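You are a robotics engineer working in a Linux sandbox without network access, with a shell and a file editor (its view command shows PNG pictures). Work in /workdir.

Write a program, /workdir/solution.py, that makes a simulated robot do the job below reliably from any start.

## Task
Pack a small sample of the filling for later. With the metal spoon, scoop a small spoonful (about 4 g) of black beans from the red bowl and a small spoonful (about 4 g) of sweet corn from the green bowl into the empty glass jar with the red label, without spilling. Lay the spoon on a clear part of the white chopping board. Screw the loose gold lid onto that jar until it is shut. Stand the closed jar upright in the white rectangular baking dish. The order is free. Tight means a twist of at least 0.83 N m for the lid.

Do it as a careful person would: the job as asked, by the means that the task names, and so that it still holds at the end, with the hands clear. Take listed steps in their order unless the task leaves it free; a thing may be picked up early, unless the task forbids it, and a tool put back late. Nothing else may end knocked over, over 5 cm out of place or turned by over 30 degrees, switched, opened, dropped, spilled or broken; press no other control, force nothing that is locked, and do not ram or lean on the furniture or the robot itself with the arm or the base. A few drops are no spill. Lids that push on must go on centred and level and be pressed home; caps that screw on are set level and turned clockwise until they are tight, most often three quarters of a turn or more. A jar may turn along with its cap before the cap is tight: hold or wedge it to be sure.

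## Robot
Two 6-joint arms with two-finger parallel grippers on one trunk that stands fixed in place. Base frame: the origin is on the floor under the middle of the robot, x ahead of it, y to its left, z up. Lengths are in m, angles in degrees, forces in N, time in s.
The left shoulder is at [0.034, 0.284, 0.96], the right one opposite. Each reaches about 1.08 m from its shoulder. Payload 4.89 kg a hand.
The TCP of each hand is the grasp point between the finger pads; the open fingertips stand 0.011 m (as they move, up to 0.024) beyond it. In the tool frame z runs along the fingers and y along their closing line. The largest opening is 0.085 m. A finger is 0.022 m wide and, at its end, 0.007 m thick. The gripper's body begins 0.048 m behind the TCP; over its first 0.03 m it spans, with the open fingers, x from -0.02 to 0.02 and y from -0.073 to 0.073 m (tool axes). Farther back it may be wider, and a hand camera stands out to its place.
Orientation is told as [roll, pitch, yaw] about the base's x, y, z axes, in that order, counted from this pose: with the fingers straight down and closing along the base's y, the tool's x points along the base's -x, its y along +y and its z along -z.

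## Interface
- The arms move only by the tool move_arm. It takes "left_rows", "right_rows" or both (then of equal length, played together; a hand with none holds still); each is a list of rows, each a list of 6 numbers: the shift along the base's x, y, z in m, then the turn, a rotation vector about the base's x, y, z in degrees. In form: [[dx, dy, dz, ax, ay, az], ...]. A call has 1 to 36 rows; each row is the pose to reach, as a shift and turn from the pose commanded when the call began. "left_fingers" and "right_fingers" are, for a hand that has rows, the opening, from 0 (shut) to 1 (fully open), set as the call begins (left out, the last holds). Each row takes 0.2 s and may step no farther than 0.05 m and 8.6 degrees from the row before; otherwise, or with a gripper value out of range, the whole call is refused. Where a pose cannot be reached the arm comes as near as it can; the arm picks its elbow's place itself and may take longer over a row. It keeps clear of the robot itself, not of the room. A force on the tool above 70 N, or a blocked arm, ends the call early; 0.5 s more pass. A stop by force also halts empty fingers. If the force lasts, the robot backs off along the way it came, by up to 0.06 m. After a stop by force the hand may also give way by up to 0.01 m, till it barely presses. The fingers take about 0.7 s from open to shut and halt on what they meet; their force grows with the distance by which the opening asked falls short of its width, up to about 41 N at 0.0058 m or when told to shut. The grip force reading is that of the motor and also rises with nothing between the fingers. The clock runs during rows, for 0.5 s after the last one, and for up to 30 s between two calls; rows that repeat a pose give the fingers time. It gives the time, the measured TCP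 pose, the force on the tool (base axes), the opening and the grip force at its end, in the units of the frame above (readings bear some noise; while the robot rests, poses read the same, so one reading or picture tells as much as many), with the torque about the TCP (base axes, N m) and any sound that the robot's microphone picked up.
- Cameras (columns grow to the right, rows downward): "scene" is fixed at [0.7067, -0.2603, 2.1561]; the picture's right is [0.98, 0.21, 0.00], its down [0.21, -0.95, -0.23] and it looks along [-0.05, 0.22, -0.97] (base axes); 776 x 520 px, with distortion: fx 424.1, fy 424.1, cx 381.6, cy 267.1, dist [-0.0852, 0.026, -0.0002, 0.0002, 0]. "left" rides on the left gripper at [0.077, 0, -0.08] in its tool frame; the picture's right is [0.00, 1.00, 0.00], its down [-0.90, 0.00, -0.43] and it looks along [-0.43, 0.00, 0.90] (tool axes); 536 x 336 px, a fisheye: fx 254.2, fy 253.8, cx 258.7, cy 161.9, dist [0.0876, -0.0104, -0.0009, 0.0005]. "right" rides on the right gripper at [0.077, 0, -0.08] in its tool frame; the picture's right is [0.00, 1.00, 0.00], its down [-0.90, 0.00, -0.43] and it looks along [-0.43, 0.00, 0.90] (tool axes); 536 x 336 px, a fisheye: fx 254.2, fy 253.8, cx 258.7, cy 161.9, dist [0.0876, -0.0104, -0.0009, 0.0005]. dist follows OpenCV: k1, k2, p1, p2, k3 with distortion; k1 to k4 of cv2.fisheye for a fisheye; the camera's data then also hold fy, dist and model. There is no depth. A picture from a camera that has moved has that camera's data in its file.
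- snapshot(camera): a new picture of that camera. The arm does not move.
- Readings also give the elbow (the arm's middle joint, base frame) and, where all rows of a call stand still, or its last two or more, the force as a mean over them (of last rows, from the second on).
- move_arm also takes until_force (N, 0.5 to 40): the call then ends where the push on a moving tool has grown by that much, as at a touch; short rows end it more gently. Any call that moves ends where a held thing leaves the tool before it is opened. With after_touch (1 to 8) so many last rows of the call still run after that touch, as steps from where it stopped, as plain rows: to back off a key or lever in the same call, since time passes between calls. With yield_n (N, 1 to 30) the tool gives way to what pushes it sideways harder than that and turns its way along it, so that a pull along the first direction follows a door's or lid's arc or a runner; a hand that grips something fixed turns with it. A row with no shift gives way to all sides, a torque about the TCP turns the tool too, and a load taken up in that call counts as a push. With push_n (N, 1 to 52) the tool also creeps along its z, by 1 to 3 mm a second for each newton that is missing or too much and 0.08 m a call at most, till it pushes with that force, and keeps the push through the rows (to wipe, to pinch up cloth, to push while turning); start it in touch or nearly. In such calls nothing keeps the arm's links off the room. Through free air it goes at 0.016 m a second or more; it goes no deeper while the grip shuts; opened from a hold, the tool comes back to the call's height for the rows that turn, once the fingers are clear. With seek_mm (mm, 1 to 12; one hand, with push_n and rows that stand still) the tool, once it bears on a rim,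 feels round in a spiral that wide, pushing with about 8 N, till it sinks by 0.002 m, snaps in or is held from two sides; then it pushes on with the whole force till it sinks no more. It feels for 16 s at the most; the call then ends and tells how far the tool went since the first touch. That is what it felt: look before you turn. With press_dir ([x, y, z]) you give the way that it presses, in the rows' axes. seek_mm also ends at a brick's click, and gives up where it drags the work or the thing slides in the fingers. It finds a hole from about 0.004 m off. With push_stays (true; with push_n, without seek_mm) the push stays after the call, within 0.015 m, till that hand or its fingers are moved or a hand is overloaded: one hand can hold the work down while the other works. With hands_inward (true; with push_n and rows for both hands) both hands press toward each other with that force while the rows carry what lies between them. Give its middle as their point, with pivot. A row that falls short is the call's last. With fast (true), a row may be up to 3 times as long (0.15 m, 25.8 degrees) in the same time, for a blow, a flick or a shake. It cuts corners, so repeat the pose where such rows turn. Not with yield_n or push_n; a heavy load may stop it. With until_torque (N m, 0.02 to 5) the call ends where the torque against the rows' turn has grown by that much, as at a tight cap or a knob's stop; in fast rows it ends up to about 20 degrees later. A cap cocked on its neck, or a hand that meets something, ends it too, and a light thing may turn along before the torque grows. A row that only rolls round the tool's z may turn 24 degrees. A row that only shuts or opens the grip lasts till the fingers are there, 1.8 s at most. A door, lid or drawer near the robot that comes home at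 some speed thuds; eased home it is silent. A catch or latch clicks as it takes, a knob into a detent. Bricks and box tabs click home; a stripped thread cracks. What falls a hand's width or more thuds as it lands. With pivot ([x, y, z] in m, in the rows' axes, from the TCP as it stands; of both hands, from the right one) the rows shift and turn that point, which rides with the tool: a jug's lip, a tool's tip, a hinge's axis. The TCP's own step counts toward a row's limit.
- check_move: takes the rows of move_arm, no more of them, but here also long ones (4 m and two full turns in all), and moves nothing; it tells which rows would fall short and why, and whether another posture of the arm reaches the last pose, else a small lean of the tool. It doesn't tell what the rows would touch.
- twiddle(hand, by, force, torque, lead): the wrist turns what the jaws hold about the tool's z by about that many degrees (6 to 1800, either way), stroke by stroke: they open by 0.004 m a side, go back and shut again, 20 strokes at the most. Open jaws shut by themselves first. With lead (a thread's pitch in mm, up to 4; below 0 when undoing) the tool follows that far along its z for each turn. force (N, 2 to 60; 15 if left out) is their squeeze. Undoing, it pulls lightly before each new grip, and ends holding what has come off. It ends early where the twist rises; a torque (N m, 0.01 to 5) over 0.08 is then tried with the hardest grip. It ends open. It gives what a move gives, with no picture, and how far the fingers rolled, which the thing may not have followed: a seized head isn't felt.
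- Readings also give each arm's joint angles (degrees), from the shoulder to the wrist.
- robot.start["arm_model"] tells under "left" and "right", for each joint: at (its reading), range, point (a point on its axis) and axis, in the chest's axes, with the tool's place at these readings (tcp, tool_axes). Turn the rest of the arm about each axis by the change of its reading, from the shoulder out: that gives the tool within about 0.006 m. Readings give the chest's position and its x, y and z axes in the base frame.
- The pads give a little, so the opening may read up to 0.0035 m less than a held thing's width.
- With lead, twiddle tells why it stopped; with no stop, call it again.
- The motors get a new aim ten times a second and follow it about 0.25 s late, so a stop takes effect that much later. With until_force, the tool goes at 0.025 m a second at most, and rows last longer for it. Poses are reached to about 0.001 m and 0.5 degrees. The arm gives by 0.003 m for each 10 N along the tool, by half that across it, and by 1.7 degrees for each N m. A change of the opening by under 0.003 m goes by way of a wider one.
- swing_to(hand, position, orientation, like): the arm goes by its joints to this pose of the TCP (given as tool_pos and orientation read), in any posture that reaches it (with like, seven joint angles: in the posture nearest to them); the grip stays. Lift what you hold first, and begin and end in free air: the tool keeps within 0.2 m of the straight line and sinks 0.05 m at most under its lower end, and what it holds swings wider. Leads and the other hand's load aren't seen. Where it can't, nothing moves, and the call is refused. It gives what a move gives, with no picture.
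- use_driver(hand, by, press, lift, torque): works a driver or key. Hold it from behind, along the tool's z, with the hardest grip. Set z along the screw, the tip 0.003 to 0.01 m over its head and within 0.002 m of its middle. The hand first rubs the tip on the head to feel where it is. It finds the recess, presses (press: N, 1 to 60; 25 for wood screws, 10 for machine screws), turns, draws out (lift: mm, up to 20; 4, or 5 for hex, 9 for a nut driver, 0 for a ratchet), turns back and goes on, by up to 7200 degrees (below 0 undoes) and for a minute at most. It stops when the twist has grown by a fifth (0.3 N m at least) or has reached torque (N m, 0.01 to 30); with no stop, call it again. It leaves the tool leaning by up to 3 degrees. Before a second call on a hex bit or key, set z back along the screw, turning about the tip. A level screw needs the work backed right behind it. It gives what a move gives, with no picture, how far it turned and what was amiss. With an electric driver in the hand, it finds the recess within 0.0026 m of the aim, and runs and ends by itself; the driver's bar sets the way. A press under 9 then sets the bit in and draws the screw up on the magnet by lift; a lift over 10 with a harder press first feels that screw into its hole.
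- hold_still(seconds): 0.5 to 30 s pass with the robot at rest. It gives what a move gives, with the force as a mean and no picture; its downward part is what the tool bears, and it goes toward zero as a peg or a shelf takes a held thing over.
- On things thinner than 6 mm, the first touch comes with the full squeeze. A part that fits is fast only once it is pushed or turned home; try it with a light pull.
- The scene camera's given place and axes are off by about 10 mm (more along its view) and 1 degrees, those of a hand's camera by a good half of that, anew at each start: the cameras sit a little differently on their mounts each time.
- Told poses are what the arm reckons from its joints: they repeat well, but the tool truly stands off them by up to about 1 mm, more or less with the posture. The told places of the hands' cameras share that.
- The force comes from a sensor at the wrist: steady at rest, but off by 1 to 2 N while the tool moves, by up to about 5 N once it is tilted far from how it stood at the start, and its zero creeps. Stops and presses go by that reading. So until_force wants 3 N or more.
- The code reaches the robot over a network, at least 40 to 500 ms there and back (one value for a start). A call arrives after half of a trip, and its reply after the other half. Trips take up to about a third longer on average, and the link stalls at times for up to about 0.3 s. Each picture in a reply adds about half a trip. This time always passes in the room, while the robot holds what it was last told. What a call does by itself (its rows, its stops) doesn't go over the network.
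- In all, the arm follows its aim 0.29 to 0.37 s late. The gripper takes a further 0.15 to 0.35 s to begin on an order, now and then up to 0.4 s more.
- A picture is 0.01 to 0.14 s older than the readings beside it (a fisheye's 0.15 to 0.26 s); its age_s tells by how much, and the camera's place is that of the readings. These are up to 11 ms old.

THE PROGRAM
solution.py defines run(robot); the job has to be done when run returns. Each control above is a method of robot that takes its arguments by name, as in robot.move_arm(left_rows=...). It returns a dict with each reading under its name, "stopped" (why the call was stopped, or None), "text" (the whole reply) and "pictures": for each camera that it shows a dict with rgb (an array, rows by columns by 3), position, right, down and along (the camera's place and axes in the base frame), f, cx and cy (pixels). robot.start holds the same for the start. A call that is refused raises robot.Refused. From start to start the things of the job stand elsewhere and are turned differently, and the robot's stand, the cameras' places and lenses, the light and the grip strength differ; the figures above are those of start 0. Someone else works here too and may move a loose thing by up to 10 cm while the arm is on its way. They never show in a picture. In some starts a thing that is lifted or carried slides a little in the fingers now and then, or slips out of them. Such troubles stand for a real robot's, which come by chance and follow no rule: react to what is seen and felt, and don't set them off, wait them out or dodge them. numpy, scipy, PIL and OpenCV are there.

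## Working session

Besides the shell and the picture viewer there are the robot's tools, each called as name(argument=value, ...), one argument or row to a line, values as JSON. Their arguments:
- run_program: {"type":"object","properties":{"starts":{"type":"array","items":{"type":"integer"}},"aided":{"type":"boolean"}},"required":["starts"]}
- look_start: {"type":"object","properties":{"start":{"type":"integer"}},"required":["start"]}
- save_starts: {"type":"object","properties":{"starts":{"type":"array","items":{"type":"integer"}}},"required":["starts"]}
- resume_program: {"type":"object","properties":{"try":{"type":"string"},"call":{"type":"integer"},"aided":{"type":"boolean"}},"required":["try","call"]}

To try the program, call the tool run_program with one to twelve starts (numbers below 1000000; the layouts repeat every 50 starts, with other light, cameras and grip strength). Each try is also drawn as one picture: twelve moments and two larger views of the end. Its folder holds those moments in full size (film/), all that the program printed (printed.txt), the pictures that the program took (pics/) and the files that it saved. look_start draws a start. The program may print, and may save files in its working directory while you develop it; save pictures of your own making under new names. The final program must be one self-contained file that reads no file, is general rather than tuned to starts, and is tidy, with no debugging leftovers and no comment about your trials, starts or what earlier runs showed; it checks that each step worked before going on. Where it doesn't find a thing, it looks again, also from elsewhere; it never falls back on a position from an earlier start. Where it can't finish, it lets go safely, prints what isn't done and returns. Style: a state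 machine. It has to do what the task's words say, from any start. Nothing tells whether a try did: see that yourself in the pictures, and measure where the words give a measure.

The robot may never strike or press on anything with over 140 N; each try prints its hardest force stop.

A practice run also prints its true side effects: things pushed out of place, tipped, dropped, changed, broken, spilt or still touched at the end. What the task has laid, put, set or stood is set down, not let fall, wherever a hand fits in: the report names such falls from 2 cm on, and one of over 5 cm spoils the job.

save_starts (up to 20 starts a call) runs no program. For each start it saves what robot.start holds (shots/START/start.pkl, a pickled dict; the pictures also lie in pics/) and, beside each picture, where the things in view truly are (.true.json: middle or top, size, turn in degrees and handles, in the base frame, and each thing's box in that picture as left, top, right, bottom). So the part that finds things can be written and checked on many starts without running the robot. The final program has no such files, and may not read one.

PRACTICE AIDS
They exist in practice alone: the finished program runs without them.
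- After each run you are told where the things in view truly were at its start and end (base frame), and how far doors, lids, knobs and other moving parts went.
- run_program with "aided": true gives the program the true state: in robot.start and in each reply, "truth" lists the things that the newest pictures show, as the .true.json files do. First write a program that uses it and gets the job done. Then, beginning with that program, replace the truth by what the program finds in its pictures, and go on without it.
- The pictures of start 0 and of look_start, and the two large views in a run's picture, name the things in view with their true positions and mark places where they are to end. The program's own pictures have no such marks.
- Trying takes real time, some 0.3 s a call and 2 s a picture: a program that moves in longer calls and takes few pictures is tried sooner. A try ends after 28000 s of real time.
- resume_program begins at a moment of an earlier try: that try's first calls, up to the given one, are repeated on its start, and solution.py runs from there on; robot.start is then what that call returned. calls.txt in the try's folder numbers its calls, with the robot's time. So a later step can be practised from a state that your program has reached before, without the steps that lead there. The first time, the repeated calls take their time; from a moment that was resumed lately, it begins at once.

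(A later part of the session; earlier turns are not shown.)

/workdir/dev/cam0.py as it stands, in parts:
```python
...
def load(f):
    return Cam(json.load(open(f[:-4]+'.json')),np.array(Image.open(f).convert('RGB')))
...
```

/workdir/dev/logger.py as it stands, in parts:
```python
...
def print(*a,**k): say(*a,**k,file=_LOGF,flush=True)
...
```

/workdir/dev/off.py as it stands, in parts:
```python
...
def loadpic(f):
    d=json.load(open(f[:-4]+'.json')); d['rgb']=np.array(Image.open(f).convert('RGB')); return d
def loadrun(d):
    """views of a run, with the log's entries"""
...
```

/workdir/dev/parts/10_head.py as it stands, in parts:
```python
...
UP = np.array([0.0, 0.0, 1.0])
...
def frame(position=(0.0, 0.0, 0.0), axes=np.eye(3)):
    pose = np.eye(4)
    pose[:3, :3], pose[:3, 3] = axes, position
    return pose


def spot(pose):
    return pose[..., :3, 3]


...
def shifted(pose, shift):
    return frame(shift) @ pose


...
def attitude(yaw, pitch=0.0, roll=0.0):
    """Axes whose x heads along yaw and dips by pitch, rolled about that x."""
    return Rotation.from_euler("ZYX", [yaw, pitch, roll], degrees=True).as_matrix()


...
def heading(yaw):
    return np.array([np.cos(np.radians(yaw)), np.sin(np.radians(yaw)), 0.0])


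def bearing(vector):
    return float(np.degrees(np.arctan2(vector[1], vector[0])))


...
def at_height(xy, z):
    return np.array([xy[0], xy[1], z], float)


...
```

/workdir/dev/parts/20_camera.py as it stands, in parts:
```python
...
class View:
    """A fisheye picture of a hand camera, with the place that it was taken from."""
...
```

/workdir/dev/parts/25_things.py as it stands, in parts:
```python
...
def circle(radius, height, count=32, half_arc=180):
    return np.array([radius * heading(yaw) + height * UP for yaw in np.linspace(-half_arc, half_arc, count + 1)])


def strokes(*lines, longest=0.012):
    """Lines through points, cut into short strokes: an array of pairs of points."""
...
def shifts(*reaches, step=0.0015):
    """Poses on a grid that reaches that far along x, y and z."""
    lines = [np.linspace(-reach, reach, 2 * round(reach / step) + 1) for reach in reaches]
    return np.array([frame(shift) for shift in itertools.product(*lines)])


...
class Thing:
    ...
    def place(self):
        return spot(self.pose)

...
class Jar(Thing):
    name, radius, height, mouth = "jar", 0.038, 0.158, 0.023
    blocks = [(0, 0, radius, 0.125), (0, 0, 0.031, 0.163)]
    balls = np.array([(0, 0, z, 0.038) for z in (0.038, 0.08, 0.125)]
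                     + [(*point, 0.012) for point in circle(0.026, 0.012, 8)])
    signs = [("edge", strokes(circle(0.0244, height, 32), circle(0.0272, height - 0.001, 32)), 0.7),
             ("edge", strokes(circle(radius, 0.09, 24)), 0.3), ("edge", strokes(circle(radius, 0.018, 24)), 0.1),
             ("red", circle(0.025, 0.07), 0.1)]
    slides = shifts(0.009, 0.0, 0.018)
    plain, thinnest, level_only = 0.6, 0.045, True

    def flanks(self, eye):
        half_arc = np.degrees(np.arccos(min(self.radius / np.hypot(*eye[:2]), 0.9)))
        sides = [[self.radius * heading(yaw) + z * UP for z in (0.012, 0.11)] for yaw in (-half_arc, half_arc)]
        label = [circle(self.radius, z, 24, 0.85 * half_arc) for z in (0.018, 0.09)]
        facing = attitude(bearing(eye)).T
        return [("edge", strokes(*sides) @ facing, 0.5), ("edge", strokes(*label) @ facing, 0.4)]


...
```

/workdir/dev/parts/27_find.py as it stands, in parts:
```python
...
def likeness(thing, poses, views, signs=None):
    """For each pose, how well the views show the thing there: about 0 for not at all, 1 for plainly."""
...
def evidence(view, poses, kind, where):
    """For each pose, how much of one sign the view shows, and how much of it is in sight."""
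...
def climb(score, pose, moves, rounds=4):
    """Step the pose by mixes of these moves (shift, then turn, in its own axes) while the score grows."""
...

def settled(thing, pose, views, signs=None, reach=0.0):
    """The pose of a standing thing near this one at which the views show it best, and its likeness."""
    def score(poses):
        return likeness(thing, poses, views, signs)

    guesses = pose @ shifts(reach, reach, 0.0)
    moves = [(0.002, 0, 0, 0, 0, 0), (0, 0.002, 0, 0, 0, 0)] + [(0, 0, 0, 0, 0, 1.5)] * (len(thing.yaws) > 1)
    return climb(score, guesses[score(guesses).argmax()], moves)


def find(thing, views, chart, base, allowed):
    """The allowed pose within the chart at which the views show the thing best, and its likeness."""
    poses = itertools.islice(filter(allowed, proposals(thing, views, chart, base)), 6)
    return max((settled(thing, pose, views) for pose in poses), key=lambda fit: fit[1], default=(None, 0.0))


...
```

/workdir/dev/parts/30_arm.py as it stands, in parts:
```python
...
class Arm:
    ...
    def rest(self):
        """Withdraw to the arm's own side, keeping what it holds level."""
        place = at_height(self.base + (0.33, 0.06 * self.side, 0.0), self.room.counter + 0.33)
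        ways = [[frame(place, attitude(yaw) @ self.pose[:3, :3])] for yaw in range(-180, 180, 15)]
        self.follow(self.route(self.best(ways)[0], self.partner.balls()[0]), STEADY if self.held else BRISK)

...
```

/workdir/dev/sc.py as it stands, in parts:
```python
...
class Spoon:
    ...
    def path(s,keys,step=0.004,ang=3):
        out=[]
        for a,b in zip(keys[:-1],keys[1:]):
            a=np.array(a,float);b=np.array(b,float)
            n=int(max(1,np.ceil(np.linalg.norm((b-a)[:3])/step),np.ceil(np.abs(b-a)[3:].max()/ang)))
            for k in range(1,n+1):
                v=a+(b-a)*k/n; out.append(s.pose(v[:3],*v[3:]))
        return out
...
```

View /tmp/jar.png

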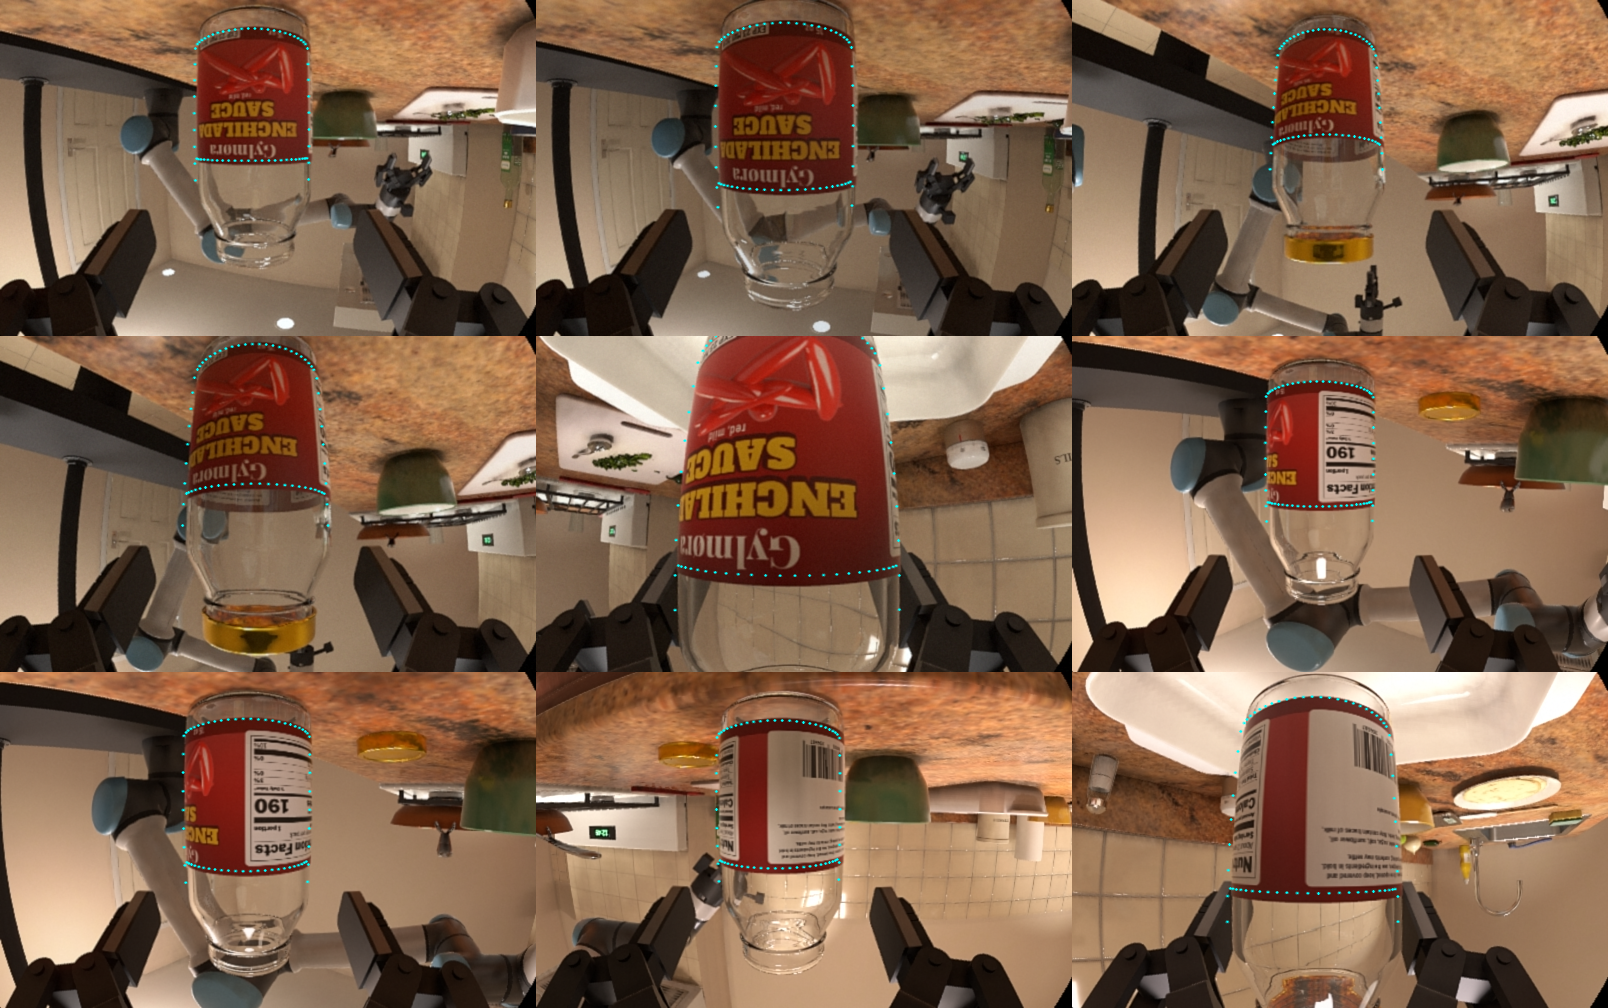

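```bash
cd /workdir && cat > /tmp/t40.py <<'E'
import sys; sys.path.insert(0,'/workdir/dev')
exec(open('/workdir/dev/off.py').read())
V=[]
for d,idx in (('runs/017_start60',[18,19,25,26]),('runs/017_start57',[20,21]),('runs/017_start58',[18,19,25,26]),('runs/017_start63',None),('runs/016_start50',None),('runs/016_start60',None)):
    vs,log=loadrun(d)
    for i,v in enumerate(vs):
        t=[x for x in v.log['truth'] or [] if x['name']=='sauce jar']
        if t and v.tag in('hold_jar','grip_jar') and v.origin[2]<1.08 and not v.log[v.hand]['held']:
            P0=frame(at_height(t[0]['centre'],v.log['counter'])); V.append((d[-2:],i,v,P0))
pickle.dump([(a,i,v.file,v.log,P) for a,i,v,P in V],open('/tmp/jarviews.pkl','wb'))
for a,i,v,P0 in V:
    eye=v.origin-spot(P0); ha=np.degrees(np.arccos(0.038/np.hypot(*eye[:2]))); F=attitude(bearing(eye)).T
    out=[]
    for zs in (np.arange(0.085,0.097,0.0005),np.arange(0.012,0.024,0.0005)):
        sc=[evidence(v,P0[None],'edge',strokes(circle(0.038,z,24,0.8*ha))@F)[0][0] for z in zs]; out+=[zs[np.argmax(sc)],max(sc)]
    rs=np.arange(0.032,0.044,0.0005)
    for s in(-1,1):
        sc=[evidence(v,P0[None],'edge',strokes([r*heading(s*ha)+z*UP for z in(0.015,0.095)])@F)[0][0] for r in rs]; out+=[rs[np.argmax(sc)],max(sc)]
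    red=[evidence(v,P0[None],'red',circle(0.038,z,24,0.85*ha)@F)[0][0] for z in (0.013,0.016,0.019,0.021,0.023,0.086,0.088,0.09,0.092,0.095,0.1)]
    print(a,i,eye.round(3),np.array(out).round(4),np.array(red).round(1))
E
python3 /tmp/t40.py
```

```text
60 18 [0.064 0.159 0.081] [0.0925 0.9308 0.0175 0.6825 0.037  0.8885 0.0355 0.8792] [0.  0.1 0.5 0.5 0.6 0.6 0.8 0.9 0.9 0.  0. ]
60 19 [0.055 0.132 0.071] [0.0925 0.907  0.0175 0.716  0.0375 0.8617 0.036  0.8572] [0.  0.1 0.5 0.5 0.6 0.6 0.8 0.9 0.8 0.  0. ]
60 25 [0.089 0.147 0.132] [0.0925 0.8407 0.017  0.6896 0.032  0.8108 0.0365 0.7655] [0.  0.2 0.6 0.5 0.5 0.6 1.  1.  0.7 0.  0. ]
60 26 [0.07  0.116 0.115] [0.0925 0.8103 0.017  0.6467 0.034  0.733  0.0365 0.8063] [0.  0.2 0.6 0.6 0.6 0.6 0.9 0.9 0.8 0.  0. ]
57 20 [0.122 0.134 0.071] [0.0925 0.9548 0.018  0.9393 0.04   0.3834 0.0375 0.8814] [0.  0.  1.  0.9 0.9 0.4 0.6 0.9 0.9 0.  0. ]
57 21 [0.105 0.115 0.061] [0.0925 0.9565 0.018  0.9363 0.04   0.4267 0.0375 0.8285] [0.  0.  1.  0.9 0.9 0.3 0.6 0.9 0.8 0.  0. ]
58 18 [-0.183  0.041  0.074] [0.0935 0.9221 0.018  0.8673 0.041  0.5861 0.037  0.5236] [0.  0.1 0.8 0.9 0.7 0.2 0.2 0.9 0.9 0.  0. ]
58 19 [-0.155  0.037  0.063] [0.0935 0.8878 0.018  0.8121 0.0415 0.6438 0.0365 0.4023] [0.  0.  0.8 0.9 0.7 0.2 0.2 0.8 0.9 0.1 0. ]
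58 25 [-0.184  0.039  0.128] [0.093  0.8258 0.0175 0.8652 0.0405 0.7452 0.0365 0.4949] [0.  0.2 0.8 0.8 0.6 0.2 0.4 0.9 0.9 0.1 0.1]
58 26 [-0.159  0.038  0.111] [0.0935 0.8501 0.0175 0.8369 0.0405 0.6585 0.036  0.4838] [0.  0.2 0.8 0.8 0.6 0.2 0.3 0.9 0.9 0.1 0. ]
63 20 [-0.148 -0.123  0.08 ] [0.0935 0.9523 0.0185 0.9502 0.0385 0.7983 0.0345 0.8882] [0.  0.  0.8 0.9 0.9 0.1 0.2 0.9 0.9 0.  0. ]
63 21 [-0.148 -0.123  0.081] [0.0935 0.9516 0.0185 0.9484 0.0385 0.7994 0.0345 0.8715] [0.  0.  0.8 0.9 0.9 0.1 0.2 0.9 0.9 0.  0. ]
50 11 [0.136 0.119 0.073] [0.091  0.941  0.0165 0.7389 0.04   0.9171 0.0365 0.5933] [0.  0.2 0.5 0.6 0.8 0.8 0.9 0.8 0.  0.  0. ]
50 14 [0.135 0.117 0.072] [0.091  0.9317 0.0235 0.7295 0.04   0.909  0.036  0.5577] [0.  0.2 0.5 0.6 0.8 0.8 0.9 0.8 0.  0.  0. ]
50 17 [0.135 0.117 0.072] [0.091  0.9444 0.0165 0.7516 0.04   0.9158 0.0365 0.5397] [0.  0.2 0.5 0.6 0.8 0.8 0.9 0.8 0.  0.  0. ]
50 20 [0.136 0.117 0.071] [0.0905 0.9326 0.023  0.7156 0.0405 0.9195 0.036  0.6173] [0.  0.2 0.5 0.6 0.8 0.8 0.9 0.8 0.  0.  0. ]
50 22 [0.087 0.08  0.05 ] [0.0905 0.7709 0.0165 0.7046 0.0395 0.807  0.0365 0.6352] [0.  0.2 0.5 0.5 0.8 0.8 0.8 0.7 0.1 0.  0. ]
50 29 [-0.148 -0.093  0.127] [0.09   0.8613 0.0145 0.9075 0.034  0.9132 0.038  0.3777] [0.1 0.9 0.8 0.2 0.2 0.9 1.  0.7 0.1 0.2 0.1]
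50 31 [-0.1   -0.065  0.083] [0.0905 0.9275 0.0145 0.9152 0.036  0.8918 0.0385 0.5359] [0.  0.9 0.9 0.2 0.2 0.7 1.  1.  0.  0.  0. ]
60 11 [0.061 0.15  0.077] [0.0925 0.9266 0.017  0.6968 0.0375 0.9076 0.0355 0.8784] [0.  0.1 0.5 0.5 0.6 0.6 0.8 0.9 0.8 0.  0. ]
60 14 [0.06  0.149 0.078] [0.0925 0.929  0.017  0.7153 0.0375 0.8912 0.0355 0.8682] [0.  0.1 0.5 0.5 0.6 0.7 0.8 0.9 0.8 0.  0. ]
60 17 [0.06  0.149 0.077] [0.0925 0.9273 0.017  0.717  0.0375 0.892  0.0355 0.8594] [0.  0.2 0.5 0.5 0.6 0.6 0.8 0.9 0.7 0.  0. ]
60 20 [0.061 0.149 0.078] [0.0925 0.9259 0.017  0.7041 0.0375 0.9039 0.0355 0.857 ] [0.  0.1 0.5 0.5 0.6 0.6 0.8 0.9 0.8 0.  0. ]
60 23 [0.061 0.149 0.078] [0.0925 0.9309 0.017  0.6996 0.0375 0.9124 0.036  0.8832] [0.  0.2 0.5 0.5 0.6 0.6 0.8 0.9 0.6 0.  0. ]
```

```bash
cd /workdir && python3 - <<'E'
import re
p='dev/parts/25_things.py'; s=open(p).read()
s=s.replace('''("edge", strokes(circle(radius, 0.09, 24)), 0.3), ("edge", strokes(circle(radius, 0.018, 24)), 0.1),
             ("red", circle(0.025, 0.07), 0.1)]
    slides = shifts(0.009, 0.0, 0.018)
''','''("edge", strokes(circle(radius, label[1], 24)), 0.3), ("edge", strokes(circle(radius, label[0], 24)), 0.1),
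             ("red", circle(0.025, 0.07), 0.1)]
''')
s=s.replace('''    name, radius, height, mouth = "jar", 0.038, 0.158, 0.023
''','''    name, radius, height, mouth = "jar", 0.0375, 0.158, 0.023
    label = (0.017, 0.092)      # the heights of its edges
''')
s=s.replace('''        sides = [[self.radius * heading(yaw) + z * UP for z in (0.012, 0.11)] for yaw in (-half_arc, half_arc)]
        label = [circle(self.radius, z, 24, 0.85 * half_arc) for z in (0.018, 0.09)]
        facing = attitude(bearing(eye)).T
        return [("edge", strokes(*sides) @ facing, 0.5), ("edge", strokes(*label) @ facing, 0.4)]
''','''        sides = [[self.radius * heading(yaw) + z * UP for z in self.label] for yaw in (-half_arc, half_arc)]
        arcs = np.array([circle(self.radius, z, 24, 0.85 * half_arc) for z in self.label])
        facing = attitude(bearing(eye)).T
        return [("edge", strokes(*sides) @ facing, 0.45), ("edge", strokes(*arcs) @ facing, 0.35),
                ("red", (arcs[1] - 0.0025 * UP) @ facing, 0.2), ("red", (arcs[1] + 0.006 * UP) @ facing, -0.1)]
''')
open(p,'w').write(s)
p='dev/parts/27_find.py'; s=open(p).read()
s=s.replace('''def settled(thing, pose, views, signs=None, reach=0.0):
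    """The pose of a standing thing near this one at which the views show it best, and its likeness."""
    def score(poses):
        return likeness(thing, poses, views, signs)
''','''def settled(thing, pose, views, reach=0.0):
    """The pose of a standing thing near this one at which the views show it best, and its likeness."""
    def score(poses):
        return likeness(thing, poses, views)
''')
s=s.replace('''def find(thing, views''','''def close_up(thing, view):
    """The same for the flanks of a round thing, as a hand sees them that is about to grip it."""
    def score(poses):
        return likeness(thing, poses, [view], thing.outline)

    guesses = thing.rest @ shifts(0.0105, 0.0105, 0.003)
    pose, best = climb(score, guesses[score(guesses).argmax()], np.diag([0.001] * 6)[:3], rounds=2)
    return frame(at_height(spot(pose), thing.place[2]), thing.rest[:3, :3]), best


def find(thing, views''')
open(p,'w').write(s)
E
cat > /tmp/t41.py <<'E'
import sys; sys.path.insert(0,'/workdir/dev')
exec(open('/workdir/dev/off.py').read())
for a,i,f,e,P0 in pickle.load(open('/tmp/jarviews.pkl','rb')):
    if (a,i) in (('50',14),('50',17),('50',20),('60',14),('60',17),('60',20),('63',21)): continue
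    v=View(loadpic(f),e['hand'],e['err'],e['balls']); J=Jar(); F=attitude(bearing(spot(P0)-v.origin)); out=[]
    t=time.time()
    for d in ((0.004,-0.004,0),(-0.005,0.003,0)):
        J.rest=shifted(P0,d); P,s=close_up(J,v); out.append('%.2f %s'%(s,((spot(P)-spot(P0))@F*1000).round(1)[:2]))
    t=(time.time()-t)/2; fs=[]
    for r in (0.025,0.06):
      for y in range(0,360,90):
        J.rest=shifted(P0,F@(r*heading(y))); fs.append(close_up(J,v)[1])
    print(a,i,*out,'false',np.array(fs).round(2),'%.1fs'%t)
E
python3 /tmp/t41.py; cat /tmp/t10.py; python3 /tmp/t10.py jar
```

```text
60 18 0.88 [2.1 1.4] 0.88 [2.1 1.4] false [0.84 0.35 0.59 0.37 0.61 0.18 0.39 0.21] 0.0s
60 19 0.88 [0.1 1.1] 0.88 [0.1 1.1] false [0.77 0.35 0.51 0.31 0.34 0.19 0.07 0.27] 0.0s
60 25 0.77 [-1.7  1.9] 0.77 [-1.7  1.9] false [0.8  0.23 0.49 0.23 0.27 0.18 0.23 0.27] 0.0s
60 26 0.82 [ 9.7 -0.6] 0.82 [ 9.7 -0.6] false [0.82 0.28 0.41 0.19 0.25 0.23 0.29 0.24] 0.0s
57 20 0.73 [-3.5  1.6] 0.73 [-1.   1.8] false [0.58 0.46 0.59 0.37 0.52 0.07 0.18 0.21] 0.0s
57 21 0.75 [-1.7  1.8] 0.75 [-1.7  1.8] false [0.6  0.75 0.58 0.34 0.27 0.04 0.24 0.19] 0.0s
58 18 0.70 [-4.6  2.1] 0.70 [-4.6  2.1] false [0.7  0.61 0.49 0.37 0.5  0.18 0.31 0.3 ] 0.0s
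58 19 0.72 [-3.6  2.2] 0.72 [-3.6  2.2] false [0.7  0.49 0.49 0.23 0.32 0.15 0.13 0.3 ] 0.0s
58 25 0.77 [-4.5  2.1] 0.77 [-3.6  2.3] false [0.56 0.39 0.43 0.29 0.37 0.16 0.15 0.25] 0.0s
58 26 0.75 [-3.1  2.3] 0.75 [-3.1  2.3] false [0.66 0.45 0.48 0.24 0.21 0.22 0.27 0.36] 0.0s
63 20 0.93 [3.1 1.4] 0.93 [3.1 1.4] false [0.9  0.57 0.52 0.33 0.68 0.16 0.47 0.33] 0.0s
50 11 0.82 [-0.5  1.7] 0.82 [-0.5  1.7] false [0.79 0.56 0.66 0.41 0.78 0.21 0.18 0.37] 0.0s
50 22 0.85 [-0.4  1.8] 0.85 [-0.4  1.8] false [0.65 0.39 0.28 0.33 0.48 0.14 0.21 0.4 ] 0.0s
50 29 0.77 [-3.1  0.7] 0.77 [-3.1  0.7] false [0.75 0.7  0.77 0.37 0.38 0.56 0.23 0.13] 0.0s
50 31 0.76 [-0.8 -1.3] 0.76 [-0.8 -1.3] false [0.75 0.61 0.48 0.48 0.57 0.33 0.09 0.08] 0.0s
60 11 0.89 [0.5 1.3] 0.89 [0.5 1.3] false [0.84 0.75 0.6  0.39 0.61 0.18 0.45 0.22] 0.0s
60 23 0.88 [0.5 1.3] 0.88 [0.5 1.3] false [0.83 0.77 0.6  0.38 0.6  0.15 0.43 0.23] 0.0s
import sys,os; sys.path.insert(0,'/workdir/dev')
exec(open('/workdir/dev/off.py').read())
D=dataset(); room=Room(0.91); ch=Chart((0.38,-0.58),(1.1,0.72),0.0025)
def ev(th,n,views,chart,T,allowed):
    fits=[settled(th,p,views) for p in itertools.islice(filter(allowed,proposals(th,views,chart,0.91)),6)]
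    per=360 if n=='spoon' else 180
    ok=lambda p: apart(spot(p),spot(T))<0.01 and (len(th.yaws)==1 or abs((bearing(p[:3,0])-bearing(T[:3,0])+per/2)%per-per/2)<8)
    good=[(s,p,i) for i,(p,s) in enumerate(fits) if ok(p)]; bad=max([(s,tuple(spot(p)[:2].round(2))) for p,s in fits if not ok(p)],default=(0,0))
    if good:
        s,p,i=max(good,key=lambda x:x[0]); return s,bad[0],(spot(p)-spot(T))[:2]*1000,bad[1]
    return -likeness(th,T[None],views)[0],bad[0],np.zeros(2),bad[1]
def report(th,n,tags):
    for tag in tags:
        R=[]
        for k,vs in D.items():
            rm=Room(0.91)
            for m,p in true_things(k).items():
                if m!=n: getattr(rm,m).rest=p@frame((-0.02*(m=='board'),0,0))
            allowed=lambda p: rm.clearance(np.array([[*(spot(p)+UP*0.005),0.0]]))>0.004
            if tag=='survey': views=vs[:8]; T=true_things(k)[n]; chart=ch
            else:
                views=[v for v in vs if v.tag==tag]
                if not views: continue
                t=[x for x in views[0].log['truth'] if NAMES.get(x['name'])==n and (n!='board' or 'top' in x)]
                if not t: continue
                T=frame(at_height(t[0].get('centre') or t[0]['top'],0.91),attitude(t[0]['yaw'])); chart=Chart.around(spot(T)+[0.01,0.013,0],0.13,0.0025)
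            if n=='board': T=T@frame((-0.02,0,0))
            R.append(ev(th,n,views,chart,T,allowed))
        print('  %-5s %-10s'%(n,tag),' '.join('%.2f/%.2f'%r[:2] for r in R),'| err',' '.join('%.1f'%np.hypot(*r[2]) for r in R))
if __name__=='__main__':
  for n in sys.argv[1:]: report(getattr(room,n),n,['survey',n]+['spoon near']*(n=='spoon'))
  jar   survey     0.96/0.39 1.01/0.39 1.04/0.35 1.05/0.39 1.11/0.38 0.92/0.30 0.87/0.42 1.05/0.30 0.94/0.40 1.03/0.39 1.07/0.38 1.07/0.35 | err 2.6 1.8 0.9 1.0 1.1 1.8 0.9 1.8 0.9 1.1 1.3 0.6
  jar   jar        0.66/0.44 0.58/0.22 0.59/0.35 0.49/0.33 0.63/0.22 0.72/0.54 0.70/0.40 0.64/0.50 0.64/0.36 0.66/0.35 0.62/0.16 0.56/0.31 | err 3.4 0.7 3.0 3.4 4.0 1.5 2.8 2.5 2.6 2.6 2.3 2.5
```

```bash
cd /workdir && for d in runs/016_start50 runs/017_start58 runs/017_start60; do echo $d; sed -n '/== pick_lid/,/== grip_jar/p' $(find $d -name log.txt) | cut -c1-230; grep -n -i "seek" $d/calls.txt | cut -c1-300; done
```

```text
runs/016_start50
== pick_lid t=136 call=65
  143 locate lid True views [23] best 1.18 rest 1.18 0.11 0.10 [ 0.599 -0.3  ] 0 err [-1.  0.]
== set_lid t=151 call=72
  162 stop [move_arm] stopped in row 5 (right hand): the force on the tool changed by as muc L [0.5763 0.03   1.002 ] [ 0.8  1.5 -0.5] R [0.5699 0.0222 1.0899] [-0.2  0.6  1.4]
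lid at 0.00031429277302041925 [-0.2  0.6  1.4]
  168 stop [move_arm] stopped in row 1 (right hand): it sank and bears again, or is held fro L [0.5766 0.0303 1.002 ] [ 0.7  1.5 -0.9] R [0.5674 0.0205 1.0823] [0.1 0.  0.5]
t: 168.3
left_tool_pos: [0.5766, 0.0303, 1.002]
left_orientation: [-0.1, -70.3, -139.7]
left_force: [0.7, 1.5, -0.9]
left_mean force: [0.59, 1.48, -0.96]
left_ft_torque: [-0.04, 0.12, 0.1]
left_finger_gap: 0.0748
left_finger_force: 40.0
left_joint angles: [8.8, 43.5, 0.0, 60.9, 42.9, 44.7, -158.8]
left_elbow: [0.348, 0.3681, 1.268]
right_tool_pos: [0.5674, 0.0205, 1.0823]
right_orientation: [0.4, 
lid at 0.007944927882701958 [0.1 0.  0.5] [-0.0027 -0.0025  0.1726]
lid at 0.008775229544833563 [-2.8  0.8  3.8] [ 0.15 -0.05  0.09]
lid at 0.009239707481316639 [-2.4  4.6  5.1] [ 0.4  -0.19  0.07]
lid at 0.009937527890094389 [0.3 3.7 5. ] [-0.07 -0.52  0.07]
== tighten t=176 call=81
  202 stop [twiddle] the twist at the wrist rose to the torque asked for L [0.5765 0.0303 1.0018] [-0.3  0.9 -0.7] R [0.5664 0.0243 1.0807] [0.2 0.2 0. ]
t: 202.2
left_tool_pos: [0.5765, 0.0303, 1.0018]
left_orientation: [-0.2, -70.3, -139.6]
left_force: [-0.3, 0.9, -0.7]
left_mean force: [-0.36, 1.23, -0.88]
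left_ft_torque: [0.02, 0.06, 0.11]
left_finger_gap: 0.0732
left_finger_force: 32.0
left_joint angles: [8.8, 43.4, 0.0, 60.9, 43.0, 44.7, -158.7 lid at 0.00934413071685114
== grip_jar t=212 call=87
runs/017_start58
== pick_lid t=137 call=53
  141 locate lid True views [20] best 1.08 rest 1.08 1.08 0.40 [ 0.4972 -0.248 ] 0 err [-2.8  2. ]
  150 held lid off [2.5 0.8 2.3] tilt 0 gap 0.0599
== set_lid t=150 call=60
  156 held lid off [2.8 0.1 2.2] tilt 0 gap 0.0599
  161 stop [move_arm] stopped in row 6 (right hand): the force on the tool changed by as muc L [ 0.4348 -0.1388  0.9983] [-2.5  2.  -1.1] R [ 0.4389 -0.1395  1.0887] [ 0.3 -0.1  1.1]
lid at 0.0010017989024242446 [ 0.3 -0.1  1.1]
  168 stop [move_arm] stopped in row 1 (right hand): it sank and bears again, or is held fro L [ 0.4347 -0.1388  0.9983] [-3.3  1.7 -1. ] R [ 0.4394 -0.1424  1.0807] [0.6 0.5 1.7]
lid at 0.009004985554950995 [0.6 0.5 1.7] [ 0.05 -0.01  0.02] [ 0.0005 -0.003  -0.009 ]
lid at 0.009402541719646162 [-4.   1.6  5.3] [ 0.11 -0.07  0.06]
lid at 0.009598387568839462 [-4.1  2.2  6.1] [ 0.13 -0.02  0.08]
lid at 0.009987365334683806 [-2.9  6.7  3.7] [ 0.23 -0.42  0.04]
lid at 0.01038476641909103 [-0.9  6.9  5.6] [ 0.01 -0.3   0.07]
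== tighten t=178 call=69
  201 stop [twiddle] the twist at the wrist rose to the torque asked for L [ 0.435  -0.1389  0.998 ] [-3.2  1.6 -0.5] R [ 0.4402 -0.1414  1.0788] [ 0.  -0.3  0.3]
turned 261.0 the twist at the wrist rose to the torque asked for ['stopped', 'text', 't', 'chest position', 'chest axes', 'fingers rolled', 'strokes', 'truth', 'pictures']
== grip_jar t=212 call=78
runs/017_start60
== pick_lid t=177 call=59
  182 locate lid True views [20] best 1.14 rest 1.14 1.14 0.10 [ 0.599  -0.2995] 0 err [-1.   0.5]
  193 held lid off [0.8 0.7 0.5] tilt 0 gap 0.0608
== set_lid t=193 call=66
  201 held lid off [ 1.7  0.9 -0.1] tilt 0 gap 0.0608
  206 stop [move_arm] stopped in row 7 (right hand): the force on the tool changed by as muc L [0.6016 0.1442 0.9986] [-0.6 -2.   2. ] R [0.5993 0.1409 1.0904] [0.8 0.3 0.8]
lid at -9.863294897294317e-05 [0.8 0.3 0.8]
  210 stop [move_arm] stopped in row 1 (right hand): it sank and bears again, or is held fro L [0.6013 0.1442 0.9985] [-1.5 -2.2  1.9] R [0.5999 0.1397 1.0827] [0.8 0.3 1.9]
lid at 0.007602833635322215 [0.8 0.3 1.9] [-0.03  0.02  0.  ] [ 0.0002 -0.0009 -0.0076]
lid at 0.007901590198725605 [-2.5 -1.5  5.5] [-0.1   0.11  0.07]
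lid at 0.0084026647466664 [-3.1  0.8  5.7] [-0.09  0.11  0.06]
lid at 0.008804174555397726 [-4.6  2.2  7.4] [-0.03  0.19  0.  ]
lid at 0.009299568785815504 [-2.   4.3  5.3] [0.03 0.37 0.05]
== tighten t=222 call=75
  246 stop [twiddle] the twist at the wrist rose to the torque asked for L [0.6015 0.1441 0.9989] [-0.9 -2.7  3. ] R [0.5995 0.1398 1.0791] [ 0.8  0.4 -0.2]
turned 241.0 the twist at the wrist rose to the torque asked for ['stopped', 'text', 't', 'chest position', 'chest axes', 'fingers rolled', 'strokes', 'truth', 'pictures']
== grip_jar t=259 call=84
```

```bash
cd /workdir && python3 - <<'E'
p='dev/parts/27_find.py'; s=open(p).read()
a=s.index('def close_up'); b=s.index('def find(thing')
s=s[:a]+'''def close_up(jar, view):
    """How far the jar stands off its place, ahead and aside, as a hand sees it from the side; and its likeness."""
    facing = frame(jar.place, attitude(bearing(jar.place - view.origin)))
    offsets = list(itertools.product(np.r_[0, -20:31] * 0.003, np.r_[0, -12:13] * 0.001, (0.0, -0.0015, 0.0015)))
    scores = likeness(jar, facing @ np.array([frame(offset) for offset in offsets]), [view], jar.outline)
    best = np.argmax(scores - 2 * np.minimum(np.abs(offsets)[:, 0], 0.02))
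    return offsets[best][:2], scores[best]


'''+s[b:]
open(p,'w').write(s)
E
cat > /tmp/t41.py <<'E'
import sys; sys.path.insert(0,'/workdir/dev')
exec(open('/workdir/dev/off.py').read())
for a,i,f,e,P0 in pickle.load(open('/tmp/jarviews.pkl','rb')):
    if (a,i) in (('50',14),('50',17),('50',20),('60',14),('60',17),('60',20),('63',21)): continue
    v=View(loadpic(f),e['hand'],e['err'],e['balls']); J=Jar(); F=attitude(bearing(spot(P0)-v.origin)); out=[]
    t=time.time()
    for d in ((0.002,-0.003,0),(-0.003,0.003,0),(0.025,0,0),(-0.025,0.004,0),(0.05,0,0),(-0.05,0,0)):
        J.rest=shifted(P0,F@d); o,s=close_up(J,v); out.append('%.2f [%3d %2d]'%(s,*np.round((np.array(o)+d[:2])*1000)))
    t=(time.time()-t)/6; fs=[]
    for d in ((0,0.025,0),(0,-0.025,0),(0.03,0.04,0),(0.03,-0.04,0),(-0.03,0.04,0),(-0.03,-0.04,0),(0,0.08,0),(0,-0.08,0)):
        J.rest=shifted(P0,F@d); o,s=close_up(J,v); fs.append(s*(1 if abs(o[0])<0.015 and abs(o[1])<0.01 else -1))
    print(a,i,*out,'false',np.array(fs).round(2),'%.1fs'%t)
E
python3 /tmp/t41.py
```

```text
60 18 0.87 [  2  1] 0.86 [  3  1] 0.87 [  1  1] 0.87 [  2  1] 0.87 [  2  1] 0.89 [  1  1] false [-0.5  -0.45 -0.26 -0.27 -0.3  -0.22  0.21 -0.26] 0.1s
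60 19 0.86 [ -1  1] 0.88 [  0  1] 0.86 [  1  1] 0.84 [ -1  0] 0.85 [ -1  1] 0.87 [  1  1] false [-0.32 -0.29 -0.25 -0.25  0.19 -0.3   0.21 -0.33] 0.1s
60 25 0.76 [ -1  2] 0.76 [  0  2] 0.77 [ -2  2] 0.74 [ -1  1] 0.76 [ -1  2] 0.75 [ -2  2] false [-0.23 -0.28 -0.13 -0.14 -0.26 -0.31 -0.22  0.23] 0.1s
60 26 0.81 [  8  0] 0.81 [  9 -1] 0.78 [ 10 -1] 0.82 [  8 -2] 0.80 [  8  0] 0.78 [  7 -1] false [-0.29 -0.31 -0.2  -0.2  -0.24 -0.32  0.21 -0.26] 0.1s
57 20 0.72 [ -1  2] 0.72 [  0  2] 0.71 [ -2  2] 0.72 [ -1  1] 0.71 [ -1  2] 0.73 [ -2  2] false [ 0.45 -0.4  -0.46 -0.41 -0.45 -0.41 -0.15  0.26] 0.1s
57 21 0.73 [ -1  2] 0.72 [  0  2] 0.71 [ -2  2] 0.75 [ -1  1] 0.71 [ -1  2] 0.74 [ -2  2] false [ 0.35 -0.36 -0.37 -0.37 -0.34 -0.39 -0.16 -0.38] 0.1s
58 18 0.70 [ -4  2] 0.69 [ -3  2] 0.69 [ -5  2] 0.68 [ -4  2] 0.69 [ -4  2] 0.69 [ -5  2] false [-0.54 -0.3  -0.43  0.35  0.35  0.38 -0.28 -0.32] 0.1s
58 19 0.71 [ -4  2] 0.71 [ -3  2] 0.69 [ -2  2] 0.71 [ -4  2] 0.69 [ -4  2] 0.65 [ -5  2] false [-0.48 -0.3  -0.37  0.31 -0.32 -0.34 -0.31 -0.24] 0.1s
58 25 0.73 [ -1  2] 0.75 [ -3  2] 0.75 [ -2  2] 0.74 [ -1  2] 0.74 [ -1  2] 0.75 [ -2  2] false [-0.39 -0.28 -0.3  -0.29 -0.25 -0.3  -0.29 -0.24] 0.1s
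58 26 0.70 [ -1  2] 0.72 [ -3  2] 0.72 [ -2  2] 0.71 [ -1  2] 0.70 [ -1  2] 0.68 [ -2  3] false [-0.45 -0.3  -0.36 -0.34  0.33  0.35 -0.3  -0.31] 0.1s
63 20 0.90 [  5  1] 0.91 [  3  1] 0.91 [  4  1] 0.91 [  5  1] 0.90 [  5  1] 0.92 [  4  1] false [-0.52 -0.4  -0.34 -0.21 -0.3  -0.23 -0.25 -0.32] 0.1s
50 11 0.80 [ -1  2] 0.81 [  0  2] 0.81 [  1  2] 0.81 [ -1  1] 0.80 [ -1  2] 0.80 [  1  2] false [-0.56 -0.46 -0.41 -0.35 -0.2  -0.36  0.25 -0.27] 0.1s
50 22 0.77 [ -1  2] 0.81 [  0  2] 0.78 [  1  2] 0.75 [ -1  1] 0.74 [ -1  2] 0.68 [ 13  8] false [-0.39  0.25 -0.29  0.23 -0.21 -0.4  -0.36 -0.36] 0.1s
50 29 0.75 [ -1  1] 0.76 [ -3  1] 0.76 [ -2  1] 0.73 [ -1  0] 0.74 [ -1  1] 0.75 [ -2  1] false [-0.22  0.34 -0.12 -0.32 -0.51 -0.23  0.55 -0.24] 0.1s
50 31 0.72 [ -1 -1] 0.74 [ -3  0] 0.73 [ 25 -9] 0.77 [ -1 -2] 0.74 [ -1 -1] 0.80 [ -2 -1] false [-0.32 -0.45 -0.22 -0.41 -0.32 -0.25 -0.36 -0.19] 0.1s
60 11 0.86 [  2  1] 0.88 [  0  1] 0.87 [  1  1] 0.88 [  2  1] 0.86 [  2  2] 0.89 [  1  1] false [-0.4  -0.33 -0.26 -0.27 -0.26  0.19 -0.25 -0.28] 0.1s
60 23 0.87 [ -1  1] 0.88 [  0  1] 0.87 [  1  1] 0.86 [  2  1] 0.87 [ -1  1] 0.88 [  1  1] false [-0.39 -0.32 -0.26 -0.26 -0.25  0.2  -0.26 -0.28] 0.1s
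```

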